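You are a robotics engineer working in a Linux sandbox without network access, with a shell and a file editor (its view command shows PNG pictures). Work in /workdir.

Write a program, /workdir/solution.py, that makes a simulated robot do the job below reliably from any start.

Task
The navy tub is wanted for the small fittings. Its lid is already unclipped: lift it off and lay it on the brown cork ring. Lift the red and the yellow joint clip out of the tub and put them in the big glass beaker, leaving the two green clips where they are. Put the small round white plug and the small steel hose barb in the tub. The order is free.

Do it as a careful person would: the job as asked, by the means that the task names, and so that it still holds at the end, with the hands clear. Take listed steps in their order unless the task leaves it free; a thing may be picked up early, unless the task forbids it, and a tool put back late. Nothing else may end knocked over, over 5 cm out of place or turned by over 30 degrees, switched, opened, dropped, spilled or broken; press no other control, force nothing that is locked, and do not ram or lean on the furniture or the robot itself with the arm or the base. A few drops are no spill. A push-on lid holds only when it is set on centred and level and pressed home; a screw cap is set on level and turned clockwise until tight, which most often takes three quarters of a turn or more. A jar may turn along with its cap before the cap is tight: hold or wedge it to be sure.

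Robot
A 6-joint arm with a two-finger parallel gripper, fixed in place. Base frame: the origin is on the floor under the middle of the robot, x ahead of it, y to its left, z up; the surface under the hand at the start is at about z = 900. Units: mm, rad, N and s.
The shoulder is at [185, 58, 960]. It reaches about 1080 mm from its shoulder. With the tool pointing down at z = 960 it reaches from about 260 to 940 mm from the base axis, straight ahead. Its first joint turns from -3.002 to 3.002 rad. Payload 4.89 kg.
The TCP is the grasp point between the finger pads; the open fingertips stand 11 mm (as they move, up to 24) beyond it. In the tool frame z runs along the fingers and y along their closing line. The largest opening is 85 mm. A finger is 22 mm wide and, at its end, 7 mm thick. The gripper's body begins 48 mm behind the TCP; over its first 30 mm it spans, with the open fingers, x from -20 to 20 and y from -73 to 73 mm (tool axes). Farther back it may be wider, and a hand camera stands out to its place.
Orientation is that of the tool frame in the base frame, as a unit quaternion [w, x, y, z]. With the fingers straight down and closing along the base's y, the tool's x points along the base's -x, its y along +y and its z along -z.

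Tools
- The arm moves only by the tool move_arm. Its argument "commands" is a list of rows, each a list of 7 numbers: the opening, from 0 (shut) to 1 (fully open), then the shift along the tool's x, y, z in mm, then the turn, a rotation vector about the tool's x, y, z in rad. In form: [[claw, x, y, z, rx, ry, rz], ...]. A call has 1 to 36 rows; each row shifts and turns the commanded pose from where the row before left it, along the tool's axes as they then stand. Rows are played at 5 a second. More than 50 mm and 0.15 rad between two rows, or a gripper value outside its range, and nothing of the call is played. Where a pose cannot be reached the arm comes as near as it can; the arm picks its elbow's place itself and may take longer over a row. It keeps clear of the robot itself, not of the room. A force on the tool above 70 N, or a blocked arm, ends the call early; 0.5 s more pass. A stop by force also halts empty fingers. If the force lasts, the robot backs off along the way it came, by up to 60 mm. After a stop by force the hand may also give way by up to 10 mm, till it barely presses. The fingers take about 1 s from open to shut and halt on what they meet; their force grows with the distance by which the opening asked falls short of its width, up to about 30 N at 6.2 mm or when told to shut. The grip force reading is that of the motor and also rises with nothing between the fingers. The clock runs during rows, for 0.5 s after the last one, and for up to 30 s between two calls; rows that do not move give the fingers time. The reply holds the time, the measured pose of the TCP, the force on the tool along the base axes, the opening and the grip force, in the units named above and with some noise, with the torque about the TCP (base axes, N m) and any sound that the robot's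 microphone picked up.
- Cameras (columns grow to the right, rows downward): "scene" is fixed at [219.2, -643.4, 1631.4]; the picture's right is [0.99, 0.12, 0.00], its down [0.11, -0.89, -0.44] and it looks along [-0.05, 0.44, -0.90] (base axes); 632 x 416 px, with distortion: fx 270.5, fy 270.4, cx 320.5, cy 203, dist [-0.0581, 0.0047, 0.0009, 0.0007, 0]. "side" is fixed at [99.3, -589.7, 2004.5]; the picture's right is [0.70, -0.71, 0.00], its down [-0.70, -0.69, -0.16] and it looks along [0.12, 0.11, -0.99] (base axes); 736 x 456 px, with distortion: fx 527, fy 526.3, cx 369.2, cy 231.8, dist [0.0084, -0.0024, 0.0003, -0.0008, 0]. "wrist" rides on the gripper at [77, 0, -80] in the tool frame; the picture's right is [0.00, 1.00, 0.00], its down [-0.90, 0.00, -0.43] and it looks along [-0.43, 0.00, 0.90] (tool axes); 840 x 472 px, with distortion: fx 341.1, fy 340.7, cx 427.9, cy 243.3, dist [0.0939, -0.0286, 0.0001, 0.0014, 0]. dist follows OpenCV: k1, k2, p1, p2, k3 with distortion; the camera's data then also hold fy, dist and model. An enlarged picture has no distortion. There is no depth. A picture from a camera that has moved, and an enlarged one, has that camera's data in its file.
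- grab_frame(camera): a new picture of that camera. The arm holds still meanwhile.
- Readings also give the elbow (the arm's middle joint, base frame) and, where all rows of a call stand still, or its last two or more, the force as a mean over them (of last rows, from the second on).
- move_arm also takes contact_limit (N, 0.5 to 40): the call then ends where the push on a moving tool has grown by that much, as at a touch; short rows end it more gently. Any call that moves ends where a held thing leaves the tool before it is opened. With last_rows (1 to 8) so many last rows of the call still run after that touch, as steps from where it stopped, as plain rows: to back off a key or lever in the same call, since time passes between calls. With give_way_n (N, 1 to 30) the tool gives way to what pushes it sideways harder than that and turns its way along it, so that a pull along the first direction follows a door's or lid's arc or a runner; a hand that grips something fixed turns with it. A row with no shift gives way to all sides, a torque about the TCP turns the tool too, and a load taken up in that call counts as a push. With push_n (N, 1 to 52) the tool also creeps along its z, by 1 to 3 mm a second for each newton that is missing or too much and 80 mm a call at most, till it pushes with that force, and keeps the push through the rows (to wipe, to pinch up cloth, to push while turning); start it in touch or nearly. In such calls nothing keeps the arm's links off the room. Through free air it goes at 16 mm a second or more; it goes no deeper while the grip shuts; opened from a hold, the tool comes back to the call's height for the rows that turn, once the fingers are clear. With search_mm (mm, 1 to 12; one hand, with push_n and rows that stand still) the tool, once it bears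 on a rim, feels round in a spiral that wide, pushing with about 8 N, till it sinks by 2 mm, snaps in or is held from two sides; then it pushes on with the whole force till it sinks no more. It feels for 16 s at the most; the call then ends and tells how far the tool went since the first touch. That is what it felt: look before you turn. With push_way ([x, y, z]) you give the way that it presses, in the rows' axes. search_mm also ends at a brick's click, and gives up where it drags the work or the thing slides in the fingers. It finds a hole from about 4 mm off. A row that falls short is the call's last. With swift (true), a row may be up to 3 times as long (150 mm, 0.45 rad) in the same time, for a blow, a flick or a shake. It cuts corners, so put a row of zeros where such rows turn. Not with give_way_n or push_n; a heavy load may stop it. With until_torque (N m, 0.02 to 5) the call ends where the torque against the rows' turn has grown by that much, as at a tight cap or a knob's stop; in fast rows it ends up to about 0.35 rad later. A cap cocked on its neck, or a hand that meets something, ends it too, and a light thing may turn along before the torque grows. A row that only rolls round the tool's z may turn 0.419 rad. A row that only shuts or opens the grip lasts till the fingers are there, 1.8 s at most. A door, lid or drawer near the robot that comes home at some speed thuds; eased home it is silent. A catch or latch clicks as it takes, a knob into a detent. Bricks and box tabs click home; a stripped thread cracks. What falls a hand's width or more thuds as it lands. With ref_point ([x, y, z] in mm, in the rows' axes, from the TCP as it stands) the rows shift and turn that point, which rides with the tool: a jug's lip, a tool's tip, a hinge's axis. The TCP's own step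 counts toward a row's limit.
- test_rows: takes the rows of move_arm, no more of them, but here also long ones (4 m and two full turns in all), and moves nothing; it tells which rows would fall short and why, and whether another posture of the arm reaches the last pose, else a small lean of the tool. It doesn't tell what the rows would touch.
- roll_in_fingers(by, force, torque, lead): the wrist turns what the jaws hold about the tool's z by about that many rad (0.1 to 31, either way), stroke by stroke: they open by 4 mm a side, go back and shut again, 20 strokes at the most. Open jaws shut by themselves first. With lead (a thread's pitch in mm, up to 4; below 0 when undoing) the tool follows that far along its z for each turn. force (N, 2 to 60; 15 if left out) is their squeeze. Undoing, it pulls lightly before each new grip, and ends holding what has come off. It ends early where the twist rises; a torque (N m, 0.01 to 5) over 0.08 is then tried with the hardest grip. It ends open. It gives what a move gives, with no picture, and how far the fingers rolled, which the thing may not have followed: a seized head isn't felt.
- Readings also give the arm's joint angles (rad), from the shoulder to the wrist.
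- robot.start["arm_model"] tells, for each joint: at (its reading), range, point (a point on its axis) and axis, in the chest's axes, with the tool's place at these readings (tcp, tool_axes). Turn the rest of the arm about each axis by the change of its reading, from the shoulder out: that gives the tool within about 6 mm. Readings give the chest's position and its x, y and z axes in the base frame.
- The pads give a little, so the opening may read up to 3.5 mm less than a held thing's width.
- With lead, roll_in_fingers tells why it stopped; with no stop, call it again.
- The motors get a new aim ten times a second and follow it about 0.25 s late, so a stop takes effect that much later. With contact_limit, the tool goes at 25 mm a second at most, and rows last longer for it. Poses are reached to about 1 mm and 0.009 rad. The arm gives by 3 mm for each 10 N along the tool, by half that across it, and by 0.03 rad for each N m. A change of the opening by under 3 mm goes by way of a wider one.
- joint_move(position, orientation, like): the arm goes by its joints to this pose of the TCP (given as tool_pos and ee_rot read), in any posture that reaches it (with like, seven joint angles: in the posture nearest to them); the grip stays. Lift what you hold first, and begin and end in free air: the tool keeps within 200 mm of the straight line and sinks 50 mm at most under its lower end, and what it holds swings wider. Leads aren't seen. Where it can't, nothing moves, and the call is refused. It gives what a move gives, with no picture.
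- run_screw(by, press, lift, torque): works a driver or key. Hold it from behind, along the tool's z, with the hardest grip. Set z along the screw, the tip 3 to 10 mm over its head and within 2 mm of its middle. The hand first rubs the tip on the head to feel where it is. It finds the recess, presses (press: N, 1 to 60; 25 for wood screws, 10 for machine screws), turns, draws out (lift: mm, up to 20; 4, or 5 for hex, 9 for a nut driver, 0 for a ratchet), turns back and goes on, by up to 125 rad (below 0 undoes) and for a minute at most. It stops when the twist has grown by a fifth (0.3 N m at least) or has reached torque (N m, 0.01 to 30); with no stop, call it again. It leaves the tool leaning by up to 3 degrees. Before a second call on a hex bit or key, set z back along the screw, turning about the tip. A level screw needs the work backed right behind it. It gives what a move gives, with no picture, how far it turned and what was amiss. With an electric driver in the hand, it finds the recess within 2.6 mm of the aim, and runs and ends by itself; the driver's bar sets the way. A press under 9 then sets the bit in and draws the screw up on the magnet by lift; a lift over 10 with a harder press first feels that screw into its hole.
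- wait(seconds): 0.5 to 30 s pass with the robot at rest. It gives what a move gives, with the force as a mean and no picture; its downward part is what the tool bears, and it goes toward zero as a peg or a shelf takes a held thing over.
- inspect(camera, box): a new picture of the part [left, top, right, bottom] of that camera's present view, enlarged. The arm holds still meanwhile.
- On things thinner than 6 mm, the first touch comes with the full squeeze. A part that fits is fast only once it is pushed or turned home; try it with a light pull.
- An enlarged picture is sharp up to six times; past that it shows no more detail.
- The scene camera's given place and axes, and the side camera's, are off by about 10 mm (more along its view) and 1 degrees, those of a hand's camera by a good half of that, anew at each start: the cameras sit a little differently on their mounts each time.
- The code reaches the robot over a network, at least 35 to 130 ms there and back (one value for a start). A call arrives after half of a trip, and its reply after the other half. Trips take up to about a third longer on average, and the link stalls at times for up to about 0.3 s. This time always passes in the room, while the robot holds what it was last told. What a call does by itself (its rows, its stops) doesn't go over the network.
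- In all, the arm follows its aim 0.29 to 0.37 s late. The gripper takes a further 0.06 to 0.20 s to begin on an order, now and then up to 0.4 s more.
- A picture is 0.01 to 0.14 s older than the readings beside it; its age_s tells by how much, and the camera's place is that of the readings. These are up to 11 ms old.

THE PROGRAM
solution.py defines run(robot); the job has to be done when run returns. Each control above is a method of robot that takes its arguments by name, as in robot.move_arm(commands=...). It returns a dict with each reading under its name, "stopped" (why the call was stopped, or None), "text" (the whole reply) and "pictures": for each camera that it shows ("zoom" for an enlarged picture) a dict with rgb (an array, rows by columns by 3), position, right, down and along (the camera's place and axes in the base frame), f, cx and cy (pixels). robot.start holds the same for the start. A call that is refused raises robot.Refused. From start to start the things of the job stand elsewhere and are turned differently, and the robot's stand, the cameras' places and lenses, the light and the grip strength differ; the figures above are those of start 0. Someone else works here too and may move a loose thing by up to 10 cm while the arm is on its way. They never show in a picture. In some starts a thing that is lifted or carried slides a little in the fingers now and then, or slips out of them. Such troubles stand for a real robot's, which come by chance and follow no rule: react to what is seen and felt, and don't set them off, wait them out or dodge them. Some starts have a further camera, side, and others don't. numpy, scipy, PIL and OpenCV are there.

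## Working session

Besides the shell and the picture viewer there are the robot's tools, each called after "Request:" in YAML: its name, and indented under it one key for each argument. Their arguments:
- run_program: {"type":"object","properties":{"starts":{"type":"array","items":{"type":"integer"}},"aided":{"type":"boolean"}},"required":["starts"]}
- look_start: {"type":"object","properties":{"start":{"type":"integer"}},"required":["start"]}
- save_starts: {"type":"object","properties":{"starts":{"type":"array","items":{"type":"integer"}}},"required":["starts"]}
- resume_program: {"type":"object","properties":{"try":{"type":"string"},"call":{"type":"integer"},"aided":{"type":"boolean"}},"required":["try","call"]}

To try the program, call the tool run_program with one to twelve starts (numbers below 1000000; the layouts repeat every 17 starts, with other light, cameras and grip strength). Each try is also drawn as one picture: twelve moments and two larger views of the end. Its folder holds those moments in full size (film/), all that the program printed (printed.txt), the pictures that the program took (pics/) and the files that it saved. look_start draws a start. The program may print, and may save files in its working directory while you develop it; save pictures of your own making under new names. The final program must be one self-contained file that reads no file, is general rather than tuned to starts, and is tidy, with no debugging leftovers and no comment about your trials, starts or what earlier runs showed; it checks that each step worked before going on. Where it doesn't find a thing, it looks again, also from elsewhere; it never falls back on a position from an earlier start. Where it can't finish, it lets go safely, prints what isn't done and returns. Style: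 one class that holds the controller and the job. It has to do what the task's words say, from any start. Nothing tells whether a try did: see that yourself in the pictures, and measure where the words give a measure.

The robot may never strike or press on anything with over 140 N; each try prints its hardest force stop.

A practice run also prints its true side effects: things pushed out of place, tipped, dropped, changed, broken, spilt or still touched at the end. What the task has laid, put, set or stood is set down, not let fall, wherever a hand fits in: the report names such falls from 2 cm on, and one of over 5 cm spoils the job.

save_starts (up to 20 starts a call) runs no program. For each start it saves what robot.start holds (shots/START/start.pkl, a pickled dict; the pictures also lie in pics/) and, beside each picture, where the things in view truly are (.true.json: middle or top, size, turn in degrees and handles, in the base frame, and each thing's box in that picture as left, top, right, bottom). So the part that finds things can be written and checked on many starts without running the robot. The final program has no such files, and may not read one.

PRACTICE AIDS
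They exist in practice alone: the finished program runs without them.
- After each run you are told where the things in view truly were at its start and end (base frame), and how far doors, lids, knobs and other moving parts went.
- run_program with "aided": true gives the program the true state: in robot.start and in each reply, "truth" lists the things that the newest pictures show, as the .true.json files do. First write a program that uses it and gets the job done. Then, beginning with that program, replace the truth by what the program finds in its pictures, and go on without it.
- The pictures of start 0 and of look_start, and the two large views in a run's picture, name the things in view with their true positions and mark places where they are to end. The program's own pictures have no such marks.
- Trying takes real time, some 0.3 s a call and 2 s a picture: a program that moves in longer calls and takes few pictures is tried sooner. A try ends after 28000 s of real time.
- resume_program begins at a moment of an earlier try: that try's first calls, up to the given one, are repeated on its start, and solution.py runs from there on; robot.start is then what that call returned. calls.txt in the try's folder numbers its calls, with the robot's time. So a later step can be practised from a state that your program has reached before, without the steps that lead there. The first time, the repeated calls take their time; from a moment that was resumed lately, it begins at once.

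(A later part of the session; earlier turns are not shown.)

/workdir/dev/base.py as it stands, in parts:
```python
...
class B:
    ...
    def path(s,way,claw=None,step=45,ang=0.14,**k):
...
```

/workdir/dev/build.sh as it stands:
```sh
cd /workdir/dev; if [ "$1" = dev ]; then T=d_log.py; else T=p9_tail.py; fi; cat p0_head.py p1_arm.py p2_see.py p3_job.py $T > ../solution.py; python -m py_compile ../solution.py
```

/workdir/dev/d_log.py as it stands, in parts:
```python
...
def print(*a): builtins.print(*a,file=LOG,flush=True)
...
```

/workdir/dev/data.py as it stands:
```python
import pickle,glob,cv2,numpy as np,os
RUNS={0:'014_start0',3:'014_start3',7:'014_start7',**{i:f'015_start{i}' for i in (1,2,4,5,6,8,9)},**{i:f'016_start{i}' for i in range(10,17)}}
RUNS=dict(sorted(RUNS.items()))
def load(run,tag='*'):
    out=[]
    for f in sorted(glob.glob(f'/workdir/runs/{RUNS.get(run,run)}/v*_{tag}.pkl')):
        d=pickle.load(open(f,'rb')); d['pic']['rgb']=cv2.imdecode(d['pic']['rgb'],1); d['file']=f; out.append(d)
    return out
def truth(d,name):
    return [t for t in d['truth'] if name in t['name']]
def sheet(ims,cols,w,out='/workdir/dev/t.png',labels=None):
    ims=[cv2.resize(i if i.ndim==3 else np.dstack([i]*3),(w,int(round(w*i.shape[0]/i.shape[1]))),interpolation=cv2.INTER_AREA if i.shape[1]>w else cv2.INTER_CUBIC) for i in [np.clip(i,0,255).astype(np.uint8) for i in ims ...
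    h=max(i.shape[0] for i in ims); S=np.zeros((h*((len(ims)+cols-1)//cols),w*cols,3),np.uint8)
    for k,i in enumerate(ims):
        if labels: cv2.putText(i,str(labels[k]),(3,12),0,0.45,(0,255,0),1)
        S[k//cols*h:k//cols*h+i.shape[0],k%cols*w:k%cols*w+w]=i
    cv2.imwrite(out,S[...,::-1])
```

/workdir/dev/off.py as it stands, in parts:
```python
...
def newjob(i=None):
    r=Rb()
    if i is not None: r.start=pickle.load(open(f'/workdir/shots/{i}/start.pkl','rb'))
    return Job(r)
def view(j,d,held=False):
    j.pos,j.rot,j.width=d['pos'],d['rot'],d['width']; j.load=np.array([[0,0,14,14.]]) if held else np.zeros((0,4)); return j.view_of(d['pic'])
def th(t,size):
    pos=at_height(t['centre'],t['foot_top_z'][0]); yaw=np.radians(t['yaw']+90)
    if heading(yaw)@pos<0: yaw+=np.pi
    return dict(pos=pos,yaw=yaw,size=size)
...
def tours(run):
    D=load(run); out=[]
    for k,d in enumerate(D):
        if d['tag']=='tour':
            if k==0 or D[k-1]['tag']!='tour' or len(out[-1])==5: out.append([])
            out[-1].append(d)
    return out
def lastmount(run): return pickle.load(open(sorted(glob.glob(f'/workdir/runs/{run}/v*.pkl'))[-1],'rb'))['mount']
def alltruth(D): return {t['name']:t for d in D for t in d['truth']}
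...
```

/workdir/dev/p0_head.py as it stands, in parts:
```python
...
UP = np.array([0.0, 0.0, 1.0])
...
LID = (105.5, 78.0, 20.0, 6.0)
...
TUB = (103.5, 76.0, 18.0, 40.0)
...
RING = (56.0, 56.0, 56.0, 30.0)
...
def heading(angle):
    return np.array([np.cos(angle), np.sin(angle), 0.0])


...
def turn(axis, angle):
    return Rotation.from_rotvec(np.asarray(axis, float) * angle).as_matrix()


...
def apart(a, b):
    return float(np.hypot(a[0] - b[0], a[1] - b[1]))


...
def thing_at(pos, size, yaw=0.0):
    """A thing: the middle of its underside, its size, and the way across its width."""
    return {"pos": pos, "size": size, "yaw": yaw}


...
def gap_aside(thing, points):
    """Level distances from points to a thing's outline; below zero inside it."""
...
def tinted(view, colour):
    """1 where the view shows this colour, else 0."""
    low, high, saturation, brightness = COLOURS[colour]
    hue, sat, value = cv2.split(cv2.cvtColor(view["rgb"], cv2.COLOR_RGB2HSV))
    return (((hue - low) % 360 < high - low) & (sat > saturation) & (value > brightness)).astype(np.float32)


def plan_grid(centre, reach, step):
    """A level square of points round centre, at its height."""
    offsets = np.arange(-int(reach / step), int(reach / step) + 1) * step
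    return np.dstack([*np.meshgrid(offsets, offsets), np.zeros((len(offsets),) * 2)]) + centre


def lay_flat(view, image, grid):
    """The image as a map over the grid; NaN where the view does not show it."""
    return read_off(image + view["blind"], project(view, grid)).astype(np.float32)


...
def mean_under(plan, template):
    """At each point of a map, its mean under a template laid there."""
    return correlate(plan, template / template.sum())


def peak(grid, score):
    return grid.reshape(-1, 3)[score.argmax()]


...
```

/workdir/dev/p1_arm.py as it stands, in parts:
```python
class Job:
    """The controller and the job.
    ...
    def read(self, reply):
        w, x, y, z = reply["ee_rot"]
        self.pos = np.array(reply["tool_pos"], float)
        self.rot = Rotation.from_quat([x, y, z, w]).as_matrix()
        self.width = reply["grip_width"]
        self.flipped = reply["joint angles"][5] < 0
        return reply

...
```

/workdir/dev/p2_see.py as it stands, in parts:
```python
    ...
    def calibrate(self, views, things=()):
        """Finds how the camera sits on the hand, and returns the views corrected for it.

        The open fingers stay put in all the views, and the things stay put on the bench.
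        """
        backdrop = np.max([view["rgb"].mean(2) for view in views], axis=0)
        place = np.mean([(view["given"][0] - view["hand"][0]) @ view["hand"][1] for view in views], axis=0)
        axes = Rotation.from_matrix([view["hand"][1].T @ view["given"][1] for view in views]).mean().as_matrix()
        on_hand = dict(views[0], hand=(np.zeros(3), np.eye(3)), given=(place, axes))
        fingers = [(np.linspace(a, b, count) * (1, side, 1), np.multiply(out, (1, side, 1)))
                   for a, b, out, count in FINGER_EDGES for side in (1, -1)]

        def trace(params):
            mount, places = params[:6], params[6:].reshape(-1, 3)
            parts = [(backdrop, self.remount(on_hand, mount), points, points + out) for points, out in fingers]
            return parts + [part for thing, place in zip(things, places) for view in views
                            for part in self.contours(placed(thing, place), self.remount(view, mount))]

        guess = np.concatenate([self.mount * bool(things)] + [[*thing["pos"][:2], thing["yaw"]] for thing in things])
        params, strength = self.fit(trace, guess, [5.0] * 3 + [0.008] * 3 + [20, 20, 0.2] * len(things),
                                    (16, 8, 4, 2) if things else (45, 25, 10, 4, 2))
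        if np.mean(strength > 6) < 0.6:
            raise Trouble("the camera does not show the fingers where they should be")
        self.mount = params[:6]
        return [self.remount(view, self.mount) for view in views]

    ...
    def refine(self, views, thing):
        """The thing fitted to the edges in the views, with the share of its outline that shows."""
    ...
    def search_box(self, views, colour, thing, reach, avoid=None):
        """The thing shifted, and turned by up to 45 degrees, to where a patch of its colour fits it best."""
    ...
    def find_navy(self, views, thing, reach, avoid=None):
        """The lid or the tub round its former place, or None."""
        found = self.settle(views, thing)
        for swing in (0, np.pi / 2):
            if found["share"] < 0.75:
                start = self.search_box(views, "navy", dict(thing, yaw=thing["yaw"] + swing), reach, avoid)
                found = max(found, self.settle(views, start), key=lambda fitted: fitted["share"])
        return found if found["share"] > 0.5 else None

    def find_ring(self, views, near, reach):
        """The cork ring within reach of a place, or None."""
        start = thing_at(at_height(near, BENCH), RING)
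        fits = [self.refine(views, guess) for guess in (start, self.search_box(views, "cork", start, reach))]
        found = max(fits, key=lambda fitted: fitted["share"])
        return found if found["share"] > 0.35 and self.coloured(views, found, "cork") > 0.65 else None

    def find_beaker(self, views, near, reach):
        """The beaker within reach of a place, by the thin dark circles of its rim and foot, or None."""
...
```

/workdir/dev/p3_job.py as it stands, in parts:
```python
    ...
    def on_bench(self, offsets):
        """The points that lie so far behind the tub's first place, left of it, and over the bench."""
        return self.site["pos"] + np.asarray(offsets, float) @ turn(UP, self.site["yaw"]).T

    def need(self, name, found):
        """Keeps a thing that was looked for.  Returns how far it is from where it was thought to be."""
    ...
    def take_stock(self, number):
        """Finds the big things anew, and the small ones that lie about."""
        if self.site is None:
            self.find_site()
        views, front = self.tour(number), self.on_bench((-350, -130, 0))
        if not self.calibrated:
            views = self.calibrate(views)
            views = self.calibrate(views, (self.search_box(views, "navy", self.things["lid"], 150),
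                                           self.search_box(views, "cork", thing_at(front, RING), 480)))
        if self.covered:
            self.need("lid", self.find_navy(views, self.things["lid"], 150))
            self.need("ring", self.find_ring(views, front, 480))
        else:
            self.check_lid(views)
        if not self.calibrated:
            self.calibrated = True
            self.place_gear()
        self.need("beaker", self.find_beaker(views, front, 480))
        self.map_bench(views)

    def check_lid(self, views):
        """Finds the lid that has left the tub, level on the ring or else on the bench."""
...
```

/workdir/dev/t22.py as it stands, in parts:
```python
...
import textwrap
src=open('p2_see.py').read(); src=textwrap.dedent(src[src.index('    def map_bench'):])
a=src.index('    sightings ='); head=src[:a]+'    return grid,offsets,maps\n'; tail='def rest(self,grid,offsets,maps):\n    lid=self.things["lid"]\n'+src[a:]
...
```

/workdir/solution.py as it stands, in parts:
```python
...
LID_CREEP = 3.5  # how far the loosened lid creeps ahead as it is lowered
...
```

```bash
cd /workdir/dev; cat > u19.py <<'EOF'
from off import *
runs=[os.path.basename(r) for r in sorted(glob.glob('/workdir/runs/02[01458]_*'))][int(sys.argv[1])::2]
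def search_box2(self, views, colour, thing, reach, avoid=None):
    size = thing["size"]
    grid, cells = plan_grid(thing["pos"] + UP * size[3], reach + 130, 5.0), plan_grid(np.zeros(3), 150, 5.0)
    plan = sum(np.nan_to_num(lay_flat(view, tinted(view, colour), grid) - 0.3) for view in views)
    if avoid is not None:
        plan[gap_aside(avoid, grid) < 0] = 0
    rays = [thing["pos"] - view["pos"] for view in views]
    away = np.mean([ray / np.linalg.norm(ray) for ray in rays], axis=0)
    trust = (1 + 2 * cells @ away / (np.linalg.norm(cells, axis=2) + 1)).clip(0)
    allowed, best = np.linalg.norm(grid[..., :2] - thing["pos"][:2], axis=2) <= reach, (-np.inf, thing)
    for yaw in thing["yaw"] + np.radians([0] if size[2] == size[0] else range(-45, 46, 5)):
        gap = gap_aside(thing_at(np.zeros(3), size, yaw), cells)
        inside = (gap < 0) & (gap > (-24 if size == RING else -np.inf))
        score = np.where(allowed, mean_under(plan, inside) - mean_under(plan, trust * ((gap > 4) & (gap < 24))), -np.inf)
        if score.max() > best[0]:
            best = (score.max(), thing_at(peak(grid, score) - UP * size[3], size, yaw))
    return best[1]
res=[]
for r in runs:
    TT=tours(r); T=TT[0]; A=alltruth(T); tl=th(A['navy tub lid'],LID); R=turn(UP,tl['yaw']); rec={'r':r}
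    e=lambda t,n:((t['pos']-A[n]['centre'])@R)[:2] if t else np.array([99.,99.])
    for mode in 'ABC':
        j=newjob(); V=[view(j,d) for d in T]; j.site=T[0]['site']; j.things['lid']=T[0]['things']['lid']; front=j.on_bench((-350,-130,0))
        if mode=='C': j.search_box=lambda *a,j=j:search_box2(j,*a)
        V=j.calibrate(V); ring=j.search_box(V,'cork',thing_at(front,RING),480)
        lid=j.search_box(V,'navy',j.things['lid'],150) if mode!='B' else j.find_navy(V,j.things['lid'],150)
        of=j.fit; S=[]
        def fit(*a,**k):
            p,s=of(*a,**k); S.append(np.mean(s>6)); return p,s
        j.fit=fit
        try: V=j.calibrate(V,(lid or j.things['lid'],ring))
        except Trouble: pass
        j.fit=of
        rec[mode]=dict(l0=e(lid,'navy tub lid'),r0=e(ring,'cork ring'),share=S[0],mount=j.mount,ring=e(j.find_ring(V,front,480),'cork ring'),lid=e(j.find_navy(V,j.things['lid'],150),'navy tub lid'),bk=e(j.find_beaker(V,front,480),'big beaker'))
    res.append(rec); pickle.dump(res,open(f'/tmp/u19_{sys.argv[1]}.pkl','wb'))
EOF
export OMP_NUM_THREADS=1; (python u19.py 0 > a.txt 2>&1 &); timeout 570 python u19.py 1 > b.txt 2>&1; cat a.txt b.txt
```

```text
(no output)
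```

```bash
cd /workdir/dev; sleep 20; pgrep -f u19; cat > u19s.py <<'EOF'
import pickle,numpy as np
np.set_printoptions(suppress=True,precision=1,linewidth=200)
R=[x for k in (0,1) for x in pickle.load(open(f'/tmp/u19_{k}.pkl','rb'))]; print(len(R))
for m in [k for k in R[0] if k!='r']:
    print(m,'share min/5%/med',np.percentile([x[m]['share'] for x in R],[0,5,50]).round(2).tolist())
    for k in ('l0','r0','ring','lid','bk'):
        E=np.array([x[m][k] for x in R]); n=np.linalg.norm(E,axis=1); print('  ',k,'mean',E.mean(0),'sd',E.std(0),'max',n.max().round(1),R[n.argmax()]['r'],'90%',np.percentile(n,90).round(1))
EOF
python u19s.py
```

```text
56
A share min/5%/med [0.6, 0.66, 0.82]
   l0 mean [-37.3  -3.1] sd [18.3  3.7] max 64.6 028_start1032 90% 55.3
   r0 mean [-11.4  -0.9] sd [3.4 3.4] max 20.4 020_start31 90% 16.6
   ring mean [-0.2  0.3] sd [0.6 1. ] max 4.4 028_start1020 90% 1.6
   lid mean [ 0.3 -0.1] sd [1.  1.1] max 5.8 028_start1020 90% 2.1
   bk mean [-0.1 -0.3] sd [1.4 1.5] max 4.1 024_start43 90% 2.9
B share min/5%/med [0.66, 0.7, 0.95]
   l0 mean [-1.6 -0.1] sd [3.4 2.7] max 13.3 028_start1032 90% 7.4
   r0 mean [-11.4  -0.9] sd [3.4 3.4] max 20.4 020_start31 90% 16.6
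   ring mean [-0.2  0.2] sd [0.4 0.9] max 2.3 024_start37 90% 1.6
   lid mean [ 0.4 -0.2] sd [0.7 1. ] max 2.4 028_start1020 90% 2.0
   bk mean [-0.1 -0.4] sd [1.4 1.4] max 4.0 024_start43 90% 2.9
C share min/5%/med [0.65, 0.66, 0.9]
   l0 mean [-31.9  -0.8] sd [16.4  3.3] max 58.6 028_start1004 90% 54.1
   r0 mean [-9.4 -0.9] sd [3.1 3.2] max 20.4 020_start31 90% 13.5
   ring mean [-0.1  0.2] sd [0.5 0.9] max 2.3 028_start1035 90% 1.6
   lid mean [0.9 0. ] sd [3.8 1.5] max 29.3 024_start52 90% 2.1
   bk mean [-0.1 -0.4] sd [1.4 1.4] max 4.0 024_start43 90% 2.8
```

```bash
cd /workdir/dev; python - <<'EOF'
p=open('p3_job.py').read()
old='''            views = self.calibrate(views)
            views = self.calibrate(views, (self.search_box(views, "navy", self.things["lid"], 150),
                                           self.search_box(views, "cork", thing_at(front, RING), 480)))
'''
new='''            views = self.calibrate(views)
            self.need("lid", self.find_navy(views, self.things["lid"], 150))
            ring = self.search_box(views, "cork", thing_at(front, RING), 480)
            views = self.calibrate(views, (self.things["lid"], ring))
'''
assert old in p
open('p3_job.py','w').write(p.replace(old,new))
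p=open('p2_see.py').read()
p=p.replace("if np.mean(strength > 6) < 0.6:","if np.mean(strength > 6) < 0.55:")
open('p2_see.py','w').write(p)
EOF
cat > u20.py <<'EOF'
from off import *
runs=[os.path.basename(r) for r in sorted(glob.glob('/workdir/runs/02[458]_*'))][int(sys.argv[1])::2]
def mk(shifts):
    def settle(self, views, thing):
        back = heading(thing["yaw"])
        fits = [self.refine(views, dict(thing, pos=thing["pos"] + back * shift)) for shift in shifts]
        return max(fits, key=lambda fitted: fitted["share"] + 0.005 * fitted["pos"] @ back)
    return settle
g=np.random.default_rng(int(sys.argv[1]))
for r in runs:
    T=tours(r)[0]; A=alltruth(T); tl=th(A['navy tub lid'],LID); R=turn(UP,tl['yaw'])
    j=newjob(); j.mount=lastmount(r); V=[view(j,d) for d in T]; out=[]
    starts=[dict(tl,pos=tl['pos']+heading(g.uniform(0,6.3))*g.uniform(30,100),yaw=tl['yaw']+g.uniform(-.3,.3)) for _ in range(2)]
    for shifts in ((0,14,28),(0,14,28,42,56)):
        Job.settle=mk(shifts)
        for s in starts:
            l=j.find_navy(V,s,150); out.append('None' if l is None else '%.0f,%.0f/%.2f'%(*((l['pos']-tl['pos'])@R)[:2],l['share']))
        out.append('|')
    print(r,*out,flush=True)
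EOF
export OMP_NUM_THREADS=1; (python u20.py 0 > a.txt 2>&1 &); timeout 560 python u20.py 1 > b.txt 2>&1; sleep 10; cat a.txt b.txt
```

```text
024_start37 1,3/1.00 1,2/1.00 | 1,3/1.00 1,2/1.00 |
024_start43 -0,-0/1.00 -0,-0/1.00 | -0,-0/1.00 -0,-0/1.00 |
024_start45 -0,1/0.99 -0,1/0.99 | -0,1/0.99 -0,1/0.99 |
024_start51 -0,0/1.00 -0,0/1.00 | -0,1/1.00 2,-1/1.00 |
024_start53 -1,-1/0.99 -1,-1/0.99 | -1,-1/0.99 -1,-1/0.99 |
024_start55 -12,-1/0.99 -12,-1/0.99 | -12,-1/0.99 -0,-1/0.99 |
025_start28 -10,-0/0.77 -10,-1/0.77 | 1,-0/1.00 1,-0/1.00 |
025_start55 -12,-2/0.99 -12,-2/0.99 | -7,-4/0.98 -12,-2/0.99 |
025_start58 1,1/1.00 1,1/1.00 | 1,1/1.00 1,1/1.00 |
025_start60 2,-1/1.00 -9,-1/0.96 | 2,-1/1.00 2,-1/1.00 |
025_start62 -10,-0/0.81 0,-1/1.00 | 0,-1/1.00 0,-1/1.00 |
025_start64 1,0/1.00 1,0/1.00 | 1,0/1.00 1,0/1.00 |
028_start1004 -11,-0/0.67 -11,0/0.67 | 1,0/1.00 -2,2/0.97 |
028_start1021 -10,-0/0.82 1,0/0.98 | 1,0/0.98 1,0/0.98 |
028_start1026 -1,-1/0.99 2,0/0.97 | -1,-1/0.99 2,0/0.97 |
028_start1032 -1,-1/1.00 -1,-1/1.00 | -1,-1/1.00 -1,-1/1.00 |
028_start1034 -10,-0/1.00 -10,-0/1.00 | 1,-0/1.00 1,-0/1.00 |
028_start1036 1,-1/1.00 1,-1/1.00 | 1,-1/1.00 1,-1/1.00 |
024_start42 1,1/1.00 1,1/1.00 | 1,1/1.00 1,1/1.00 |
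024_start44 -0,-1/0.99 -0,-1/0.99 | -0,-1/0.99 1,-0/1.00 |
024_start50 -10,-1/0.96 1,-1/1.00 | -10,9/0.77 1,-1/1.00 |
024_start52 1,-1/0.79 1,-1/0.79 | 1,-1/0.79 1,-1/0.81 |
024_start54 -1,-0/1.00 -1,-0/1.00 | -1,-0/1.00 -1,2/1.00 |
024_start56 -10,1/0.79 -10,1/0.80 | 0,1/1.00 0,1/1.00 |
025_start45 -0,1/0.99 -0,1/0.99 | -0,1/0.99 1,-0/0.99 |
025_start57 1,-35/0.62 -25,-1/0.54 | 1,-1/1.00 1,-1/1.00 |
025_start59 1,0/1.00 1,0/1.00 | 1,0/1.00 2,-0/1.00 |
025_start61 -0,0/0.98 -0,0/0.99 | -0,0/0.98 -0,0/0.99 |
025_start63 0,5/0.99 -0,-1/0.99 | 0,5/0.99 -0,-1/0.99 |
025_start65 1,1/1.00 1,1/1.00 | 1,1/1.00 3,1/1.00 |
028_start1020 -1,-2/0.99 -1,-2/0.99 | -1,-2/0.99 -1,-2/0.99 |
028_start1023 1,1/1.00 1,1/1.00 | 1,1/1.00 1,1/1.00 |
028_start1027 -10,0/0.87 -10,0/0.87 | 2,0/1.00 2,0/1.00 |
028_start1033 -10,-1/0.92 -10,-1/0.92 | 1,-1/1.00 1,-1/1.00 |
028_start1035 1,2/0.99 1,2/0.99 | 1,2/0.99 2,3/1.00 |
028_start1043 -1,-1/1.00 -1,-1/1.00 | -1,-1/1.00 -1,-1/1.00 |
```

```bash
cd /workdir/dev; python - <<'EOF'
p=open('p2_see.py').read()
old='''                found = max(found, self.settle(views, start), key=lambda fitted: fitted["share"])
'''
new='''                found = max(found, self.settle(views, self.settle(views, start)), key=lambda fitted: fitted["share"])
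'''
assert old in p
open('p2_see.py','w').write(p.replace(old,new))
EOF
awk 'length>120' p2_see.py; sed -i 's/for shifts in ((0,14,28),(0,14,28,42,56)):/for shifts in ((0,14,28),):/' u20.py
export OMP_NUM_THREADS=1; (python u20.py 0 > a.txt 2>&1 &); timeout 560 python u20.py 1 > b.txt 2>&1; sleep 10; cat a.txt b.txt | paste - - -
cat > u21.py <<'EOF'
from off import *
# laid lid check and moved tub seen from above
runs=[os.path.basename(r) for r in sorted(glob.glob('/workdir/runs/02[58]_*'))][int(sys.argv[1])::2]
g=np.random.default_rng(int(sys.argv[1]))
for r in runs:
    out=[]; j=newjob(); T=tours(r)[-1]; A=alltruth(T); j.mount=lastmount(r)
    j.things=dict(T[0]['things']); V=[view(j,d) for d in T]; j.covered=False; t=time.time(); j.check_lid(V); out.append(('laid',round(apart(j.things['lid']['pos'],A['navy tub lid']['centre']),1),j.done,round(time.time()-t,1)))
    d=load(r,'look_in_tub')[0]; j.things=dict(d['things']); v=view(j,d); tl=th(truth(d,'clip tub')[0],TUB); R=turn(UP,tl['yaw'])
    for _ in range(3):
        s=dict(tl,pos=tl['pos']+heading(g.uniform(0,6.3))*g.uniform(30,100),yaw=tl['yaw']+g.uniform(-.3,.3))
        l=j.find_navy([v],s,120,j.things['lid']); out.append('None' if l is None else '%.0f,%.0f/%.2f'%(*((l['pos']-tl['pos'])@R)[:2],l['share']))
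    print(r,*out,flush=True)
EOF
(python u21.py 0 > a.txt 2>&1 &); timeout 260 python u21.py 1 > b.txt 2>&1; sleep 10; cat a.txt b.txt
```

```text
024_start37 1,3/1.00 1,3/1.00 |	024_start43 -0,-0/1.00 -0,-0/1.00 |	024_start45 -0,1/0.99 -0,1/0.99 |
024_start51 -0,0/1.00 -0,1/1.00 |	024_start53 -1,-1/0.99 -1,-1/0.98 |	024_start55 -0,-1/0.99 -0,-1/0.99 |
025_start28 1,-0/1.00 1,-0/1.00 |	025_start55 -1,-2/0.99 -0,-2/0.99 |	025_start58 1,1/1.00 1,1/1.00 |
025_start60 2,-1/1.00 2,-1/1.00 |	025_start62 0,-1/1.00 0,-1/1.00 |	025_start64 1,0/1.00 1,0/1.00 |
028_start1004 1,0/1.00 1,0/1.00 |	028_start1021 1,0/0.98 1,0/0.98 |	028_start1026 -1,-1/0.99 2,0/0.97 |
028_start1032 -1,-1/1.00 -1,-1/1.00 |	028_start1034 1,-0/1.00 1,-0/1.00 |	028_start1036 1,-1/1.00 1,-1/1.00 |
024_start42 2,1/1.00 2,1/1.00 |	024_start44 1,-1/0.99 0,-1/0.99 |	024_start50 1,-1/1.00 1,-1/1.00 |
024_start52 1,-1/0.79 1,-1/0.79 |	024_start54 -1,-0/1.00 -1,-0/1.00 |	024_start56 0,1/1.00 0,1/1.00 |
025_start45 -0,1/0.99 -0,1/0.99 |	025_start57 1,-1/1.00 1,-1/1.00 |	025_start59 1,0/1.00 1,0/1.00 |
025_start61 -0,0/0.99 -0,0/0.98 |	025_start63 0,5/0.99 0,-1/0.99 |	025_start65 1,1/1.00 1,1/1.00 |
028_start1020 -1,-2/0.99 -1,-2/0.99 |	028_start1023 1,1/1.00 1,1/1.00 |	028_start1027 2,0/1.00 2,0/1.00 |
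028_start1033 1,-1/1.00 1,-1/1.00 |	028_start1035 1,2/1.00 1,2/1.00 |	028_start1043 -1,-1/1.00 -1,-1/1.00 |
025_start28 ('laid', 6.0, {'lid'}, 3.1) -2,-0/0.97 -2,-0/0.97 -2,-0/0.97
025_start55 ('laid', 1.1, {'lid'}, 3.1) -1,-1/0.94 -1,-1/0.94 -1,-1/0.94
025_start58 ('laid', 1.8, {'lid'}, 2.9) -1,0/0.95 -1,0/0.95 -1,0/0.95
025_start60 ('laid', 1.7, {'lid'}, 3.0) -3,0/0.98 -3,0/0.98 -3,0/0.98
025_start62 ('laid', 5.2, {'lid'}, 3.2) -2,-0/0.94 -2,-0/0.94 -2,-0/0.94
025_start64 ('laid', 2.9, {'lid'}, 3.3) -1,-0/0.97 -1,-0/0.97 -1,-0/0.97
028_start1004 ('laid', 4.5, {'lid'}, 2.6) -0,-0/1.00 -0,-0/1.00 -1,-0/1.00
028_start1021 ('laid', 0.1, {'lid'}, 3.1) -0,-0/1.00 -0,-0/1.00 -0,-0/1.00
028_start1026 ('laid', 1.0, {'lid'}, 3.3) -1,0/0.95 -52,0/0.75 -2,0/0.95
028_start1032 ('laid', 1.7, {'lid'}, 3.4) -1,0/1.00 -1,0/1.00 -1,0/1.00
028_start1034 ('laid', 2.5, {'lid'}, 3.4) -1,-0/0.95 -1,-0/0.95 -1,-0/0.95
028_start1036 ('laid', 1.6, {'lid'}, 3.3) -1,-1/1.00 -1,-1/1.00 -1,-1/1.00
025_start45 ('laid', 5.2, {'lid'}, 2.9) -0,0/1.00 -0,0/1.00 -0,0/1.00
025_start57 ('laid', 7.9, {'lid'}, 3.2) -1,-1/0.95 -1,-1/0.95 -1,-1/0.95
025_start59 ('laid', 2.0, {'lid'}, 2.9) -1,0/0.97 -1,-0/0.97 -1,-0/0.97
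025_start61 ('laid', 6.4, {'lid'}, 2.9) -1,0/1.00 -1,0/0.97 -0,0/1.00
025_start63 ('laid', 2.4, {'lid'}, 3.2) -1,-0/0.97 -1,-0/0.97 -1,-0/0.94
025_start65 ('laid', 2.1, {'lid'}, 3.2) -50,1/0.75 -1,-0/0.95 -1,-0/0.95
028_start1020 ('laid', 5.9, {'lid'}, 3.0) -3,-1/0.92 -2,-1/0.91 -3,0/0.94
028_start1023 ('laid', 0.4, {'lid'}, 3.4) -2,0/0.97 -2,0/0.97 -2,0/0.97
028_start1027 ('laid', 1.8, {'lid'}, 3.0) -1,0/0.97 -1,0/0.97 -1,0/0.97
028_start1033 ('laid', 3.5, {'lid'}, 3.2) -1,-1/0.93 -1,-1/0.93 -1,-1/0.93
028_start1035 ('laid', 2.1, {'lid'}, 3.4) -2,1/1.00 -2,1/1.00 -2,1/1.00
028_start1043 ('laid', 6.5, {'lid'}, 3.5) -2,0/0.95 -2,0/0.95 -2,0/0.95
```

```bash
cd /workdir/dev; sed -i 's/if found\["share"\] < 0.75:/if found["share"] < 0.85:/' p2_see.py; grep -n '< 0.85' p2_see.py; timeout 200 python u12.py 0 4 2>&1 | cut -c1-60; cd ..; bash dev/build.sh; awk 'length>120' solution.py; grep -n "truth\|open(\|pickle" solution.py; cp solution.py dev/old/final_v2.py; md5sum solution.py
```

```text
180:            if found["share"] < 0.85:
0 0 ok {'ring': [-180, 40], 'beaker': [-428, -412], 'plug': 
1 1 ok {'ring': [-205, 55], 'beaker': [-380, -244], 'plug': 
2 2 ok {'ring': [-268, -22], 'beaker': [-470, -165], 'plug':
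3 3 ok {'ring': [-199, -145], 'beaker': [-421, -205], 'plug'
02218383d82f62393a4e49cd33cd7dfa  solution.py
```

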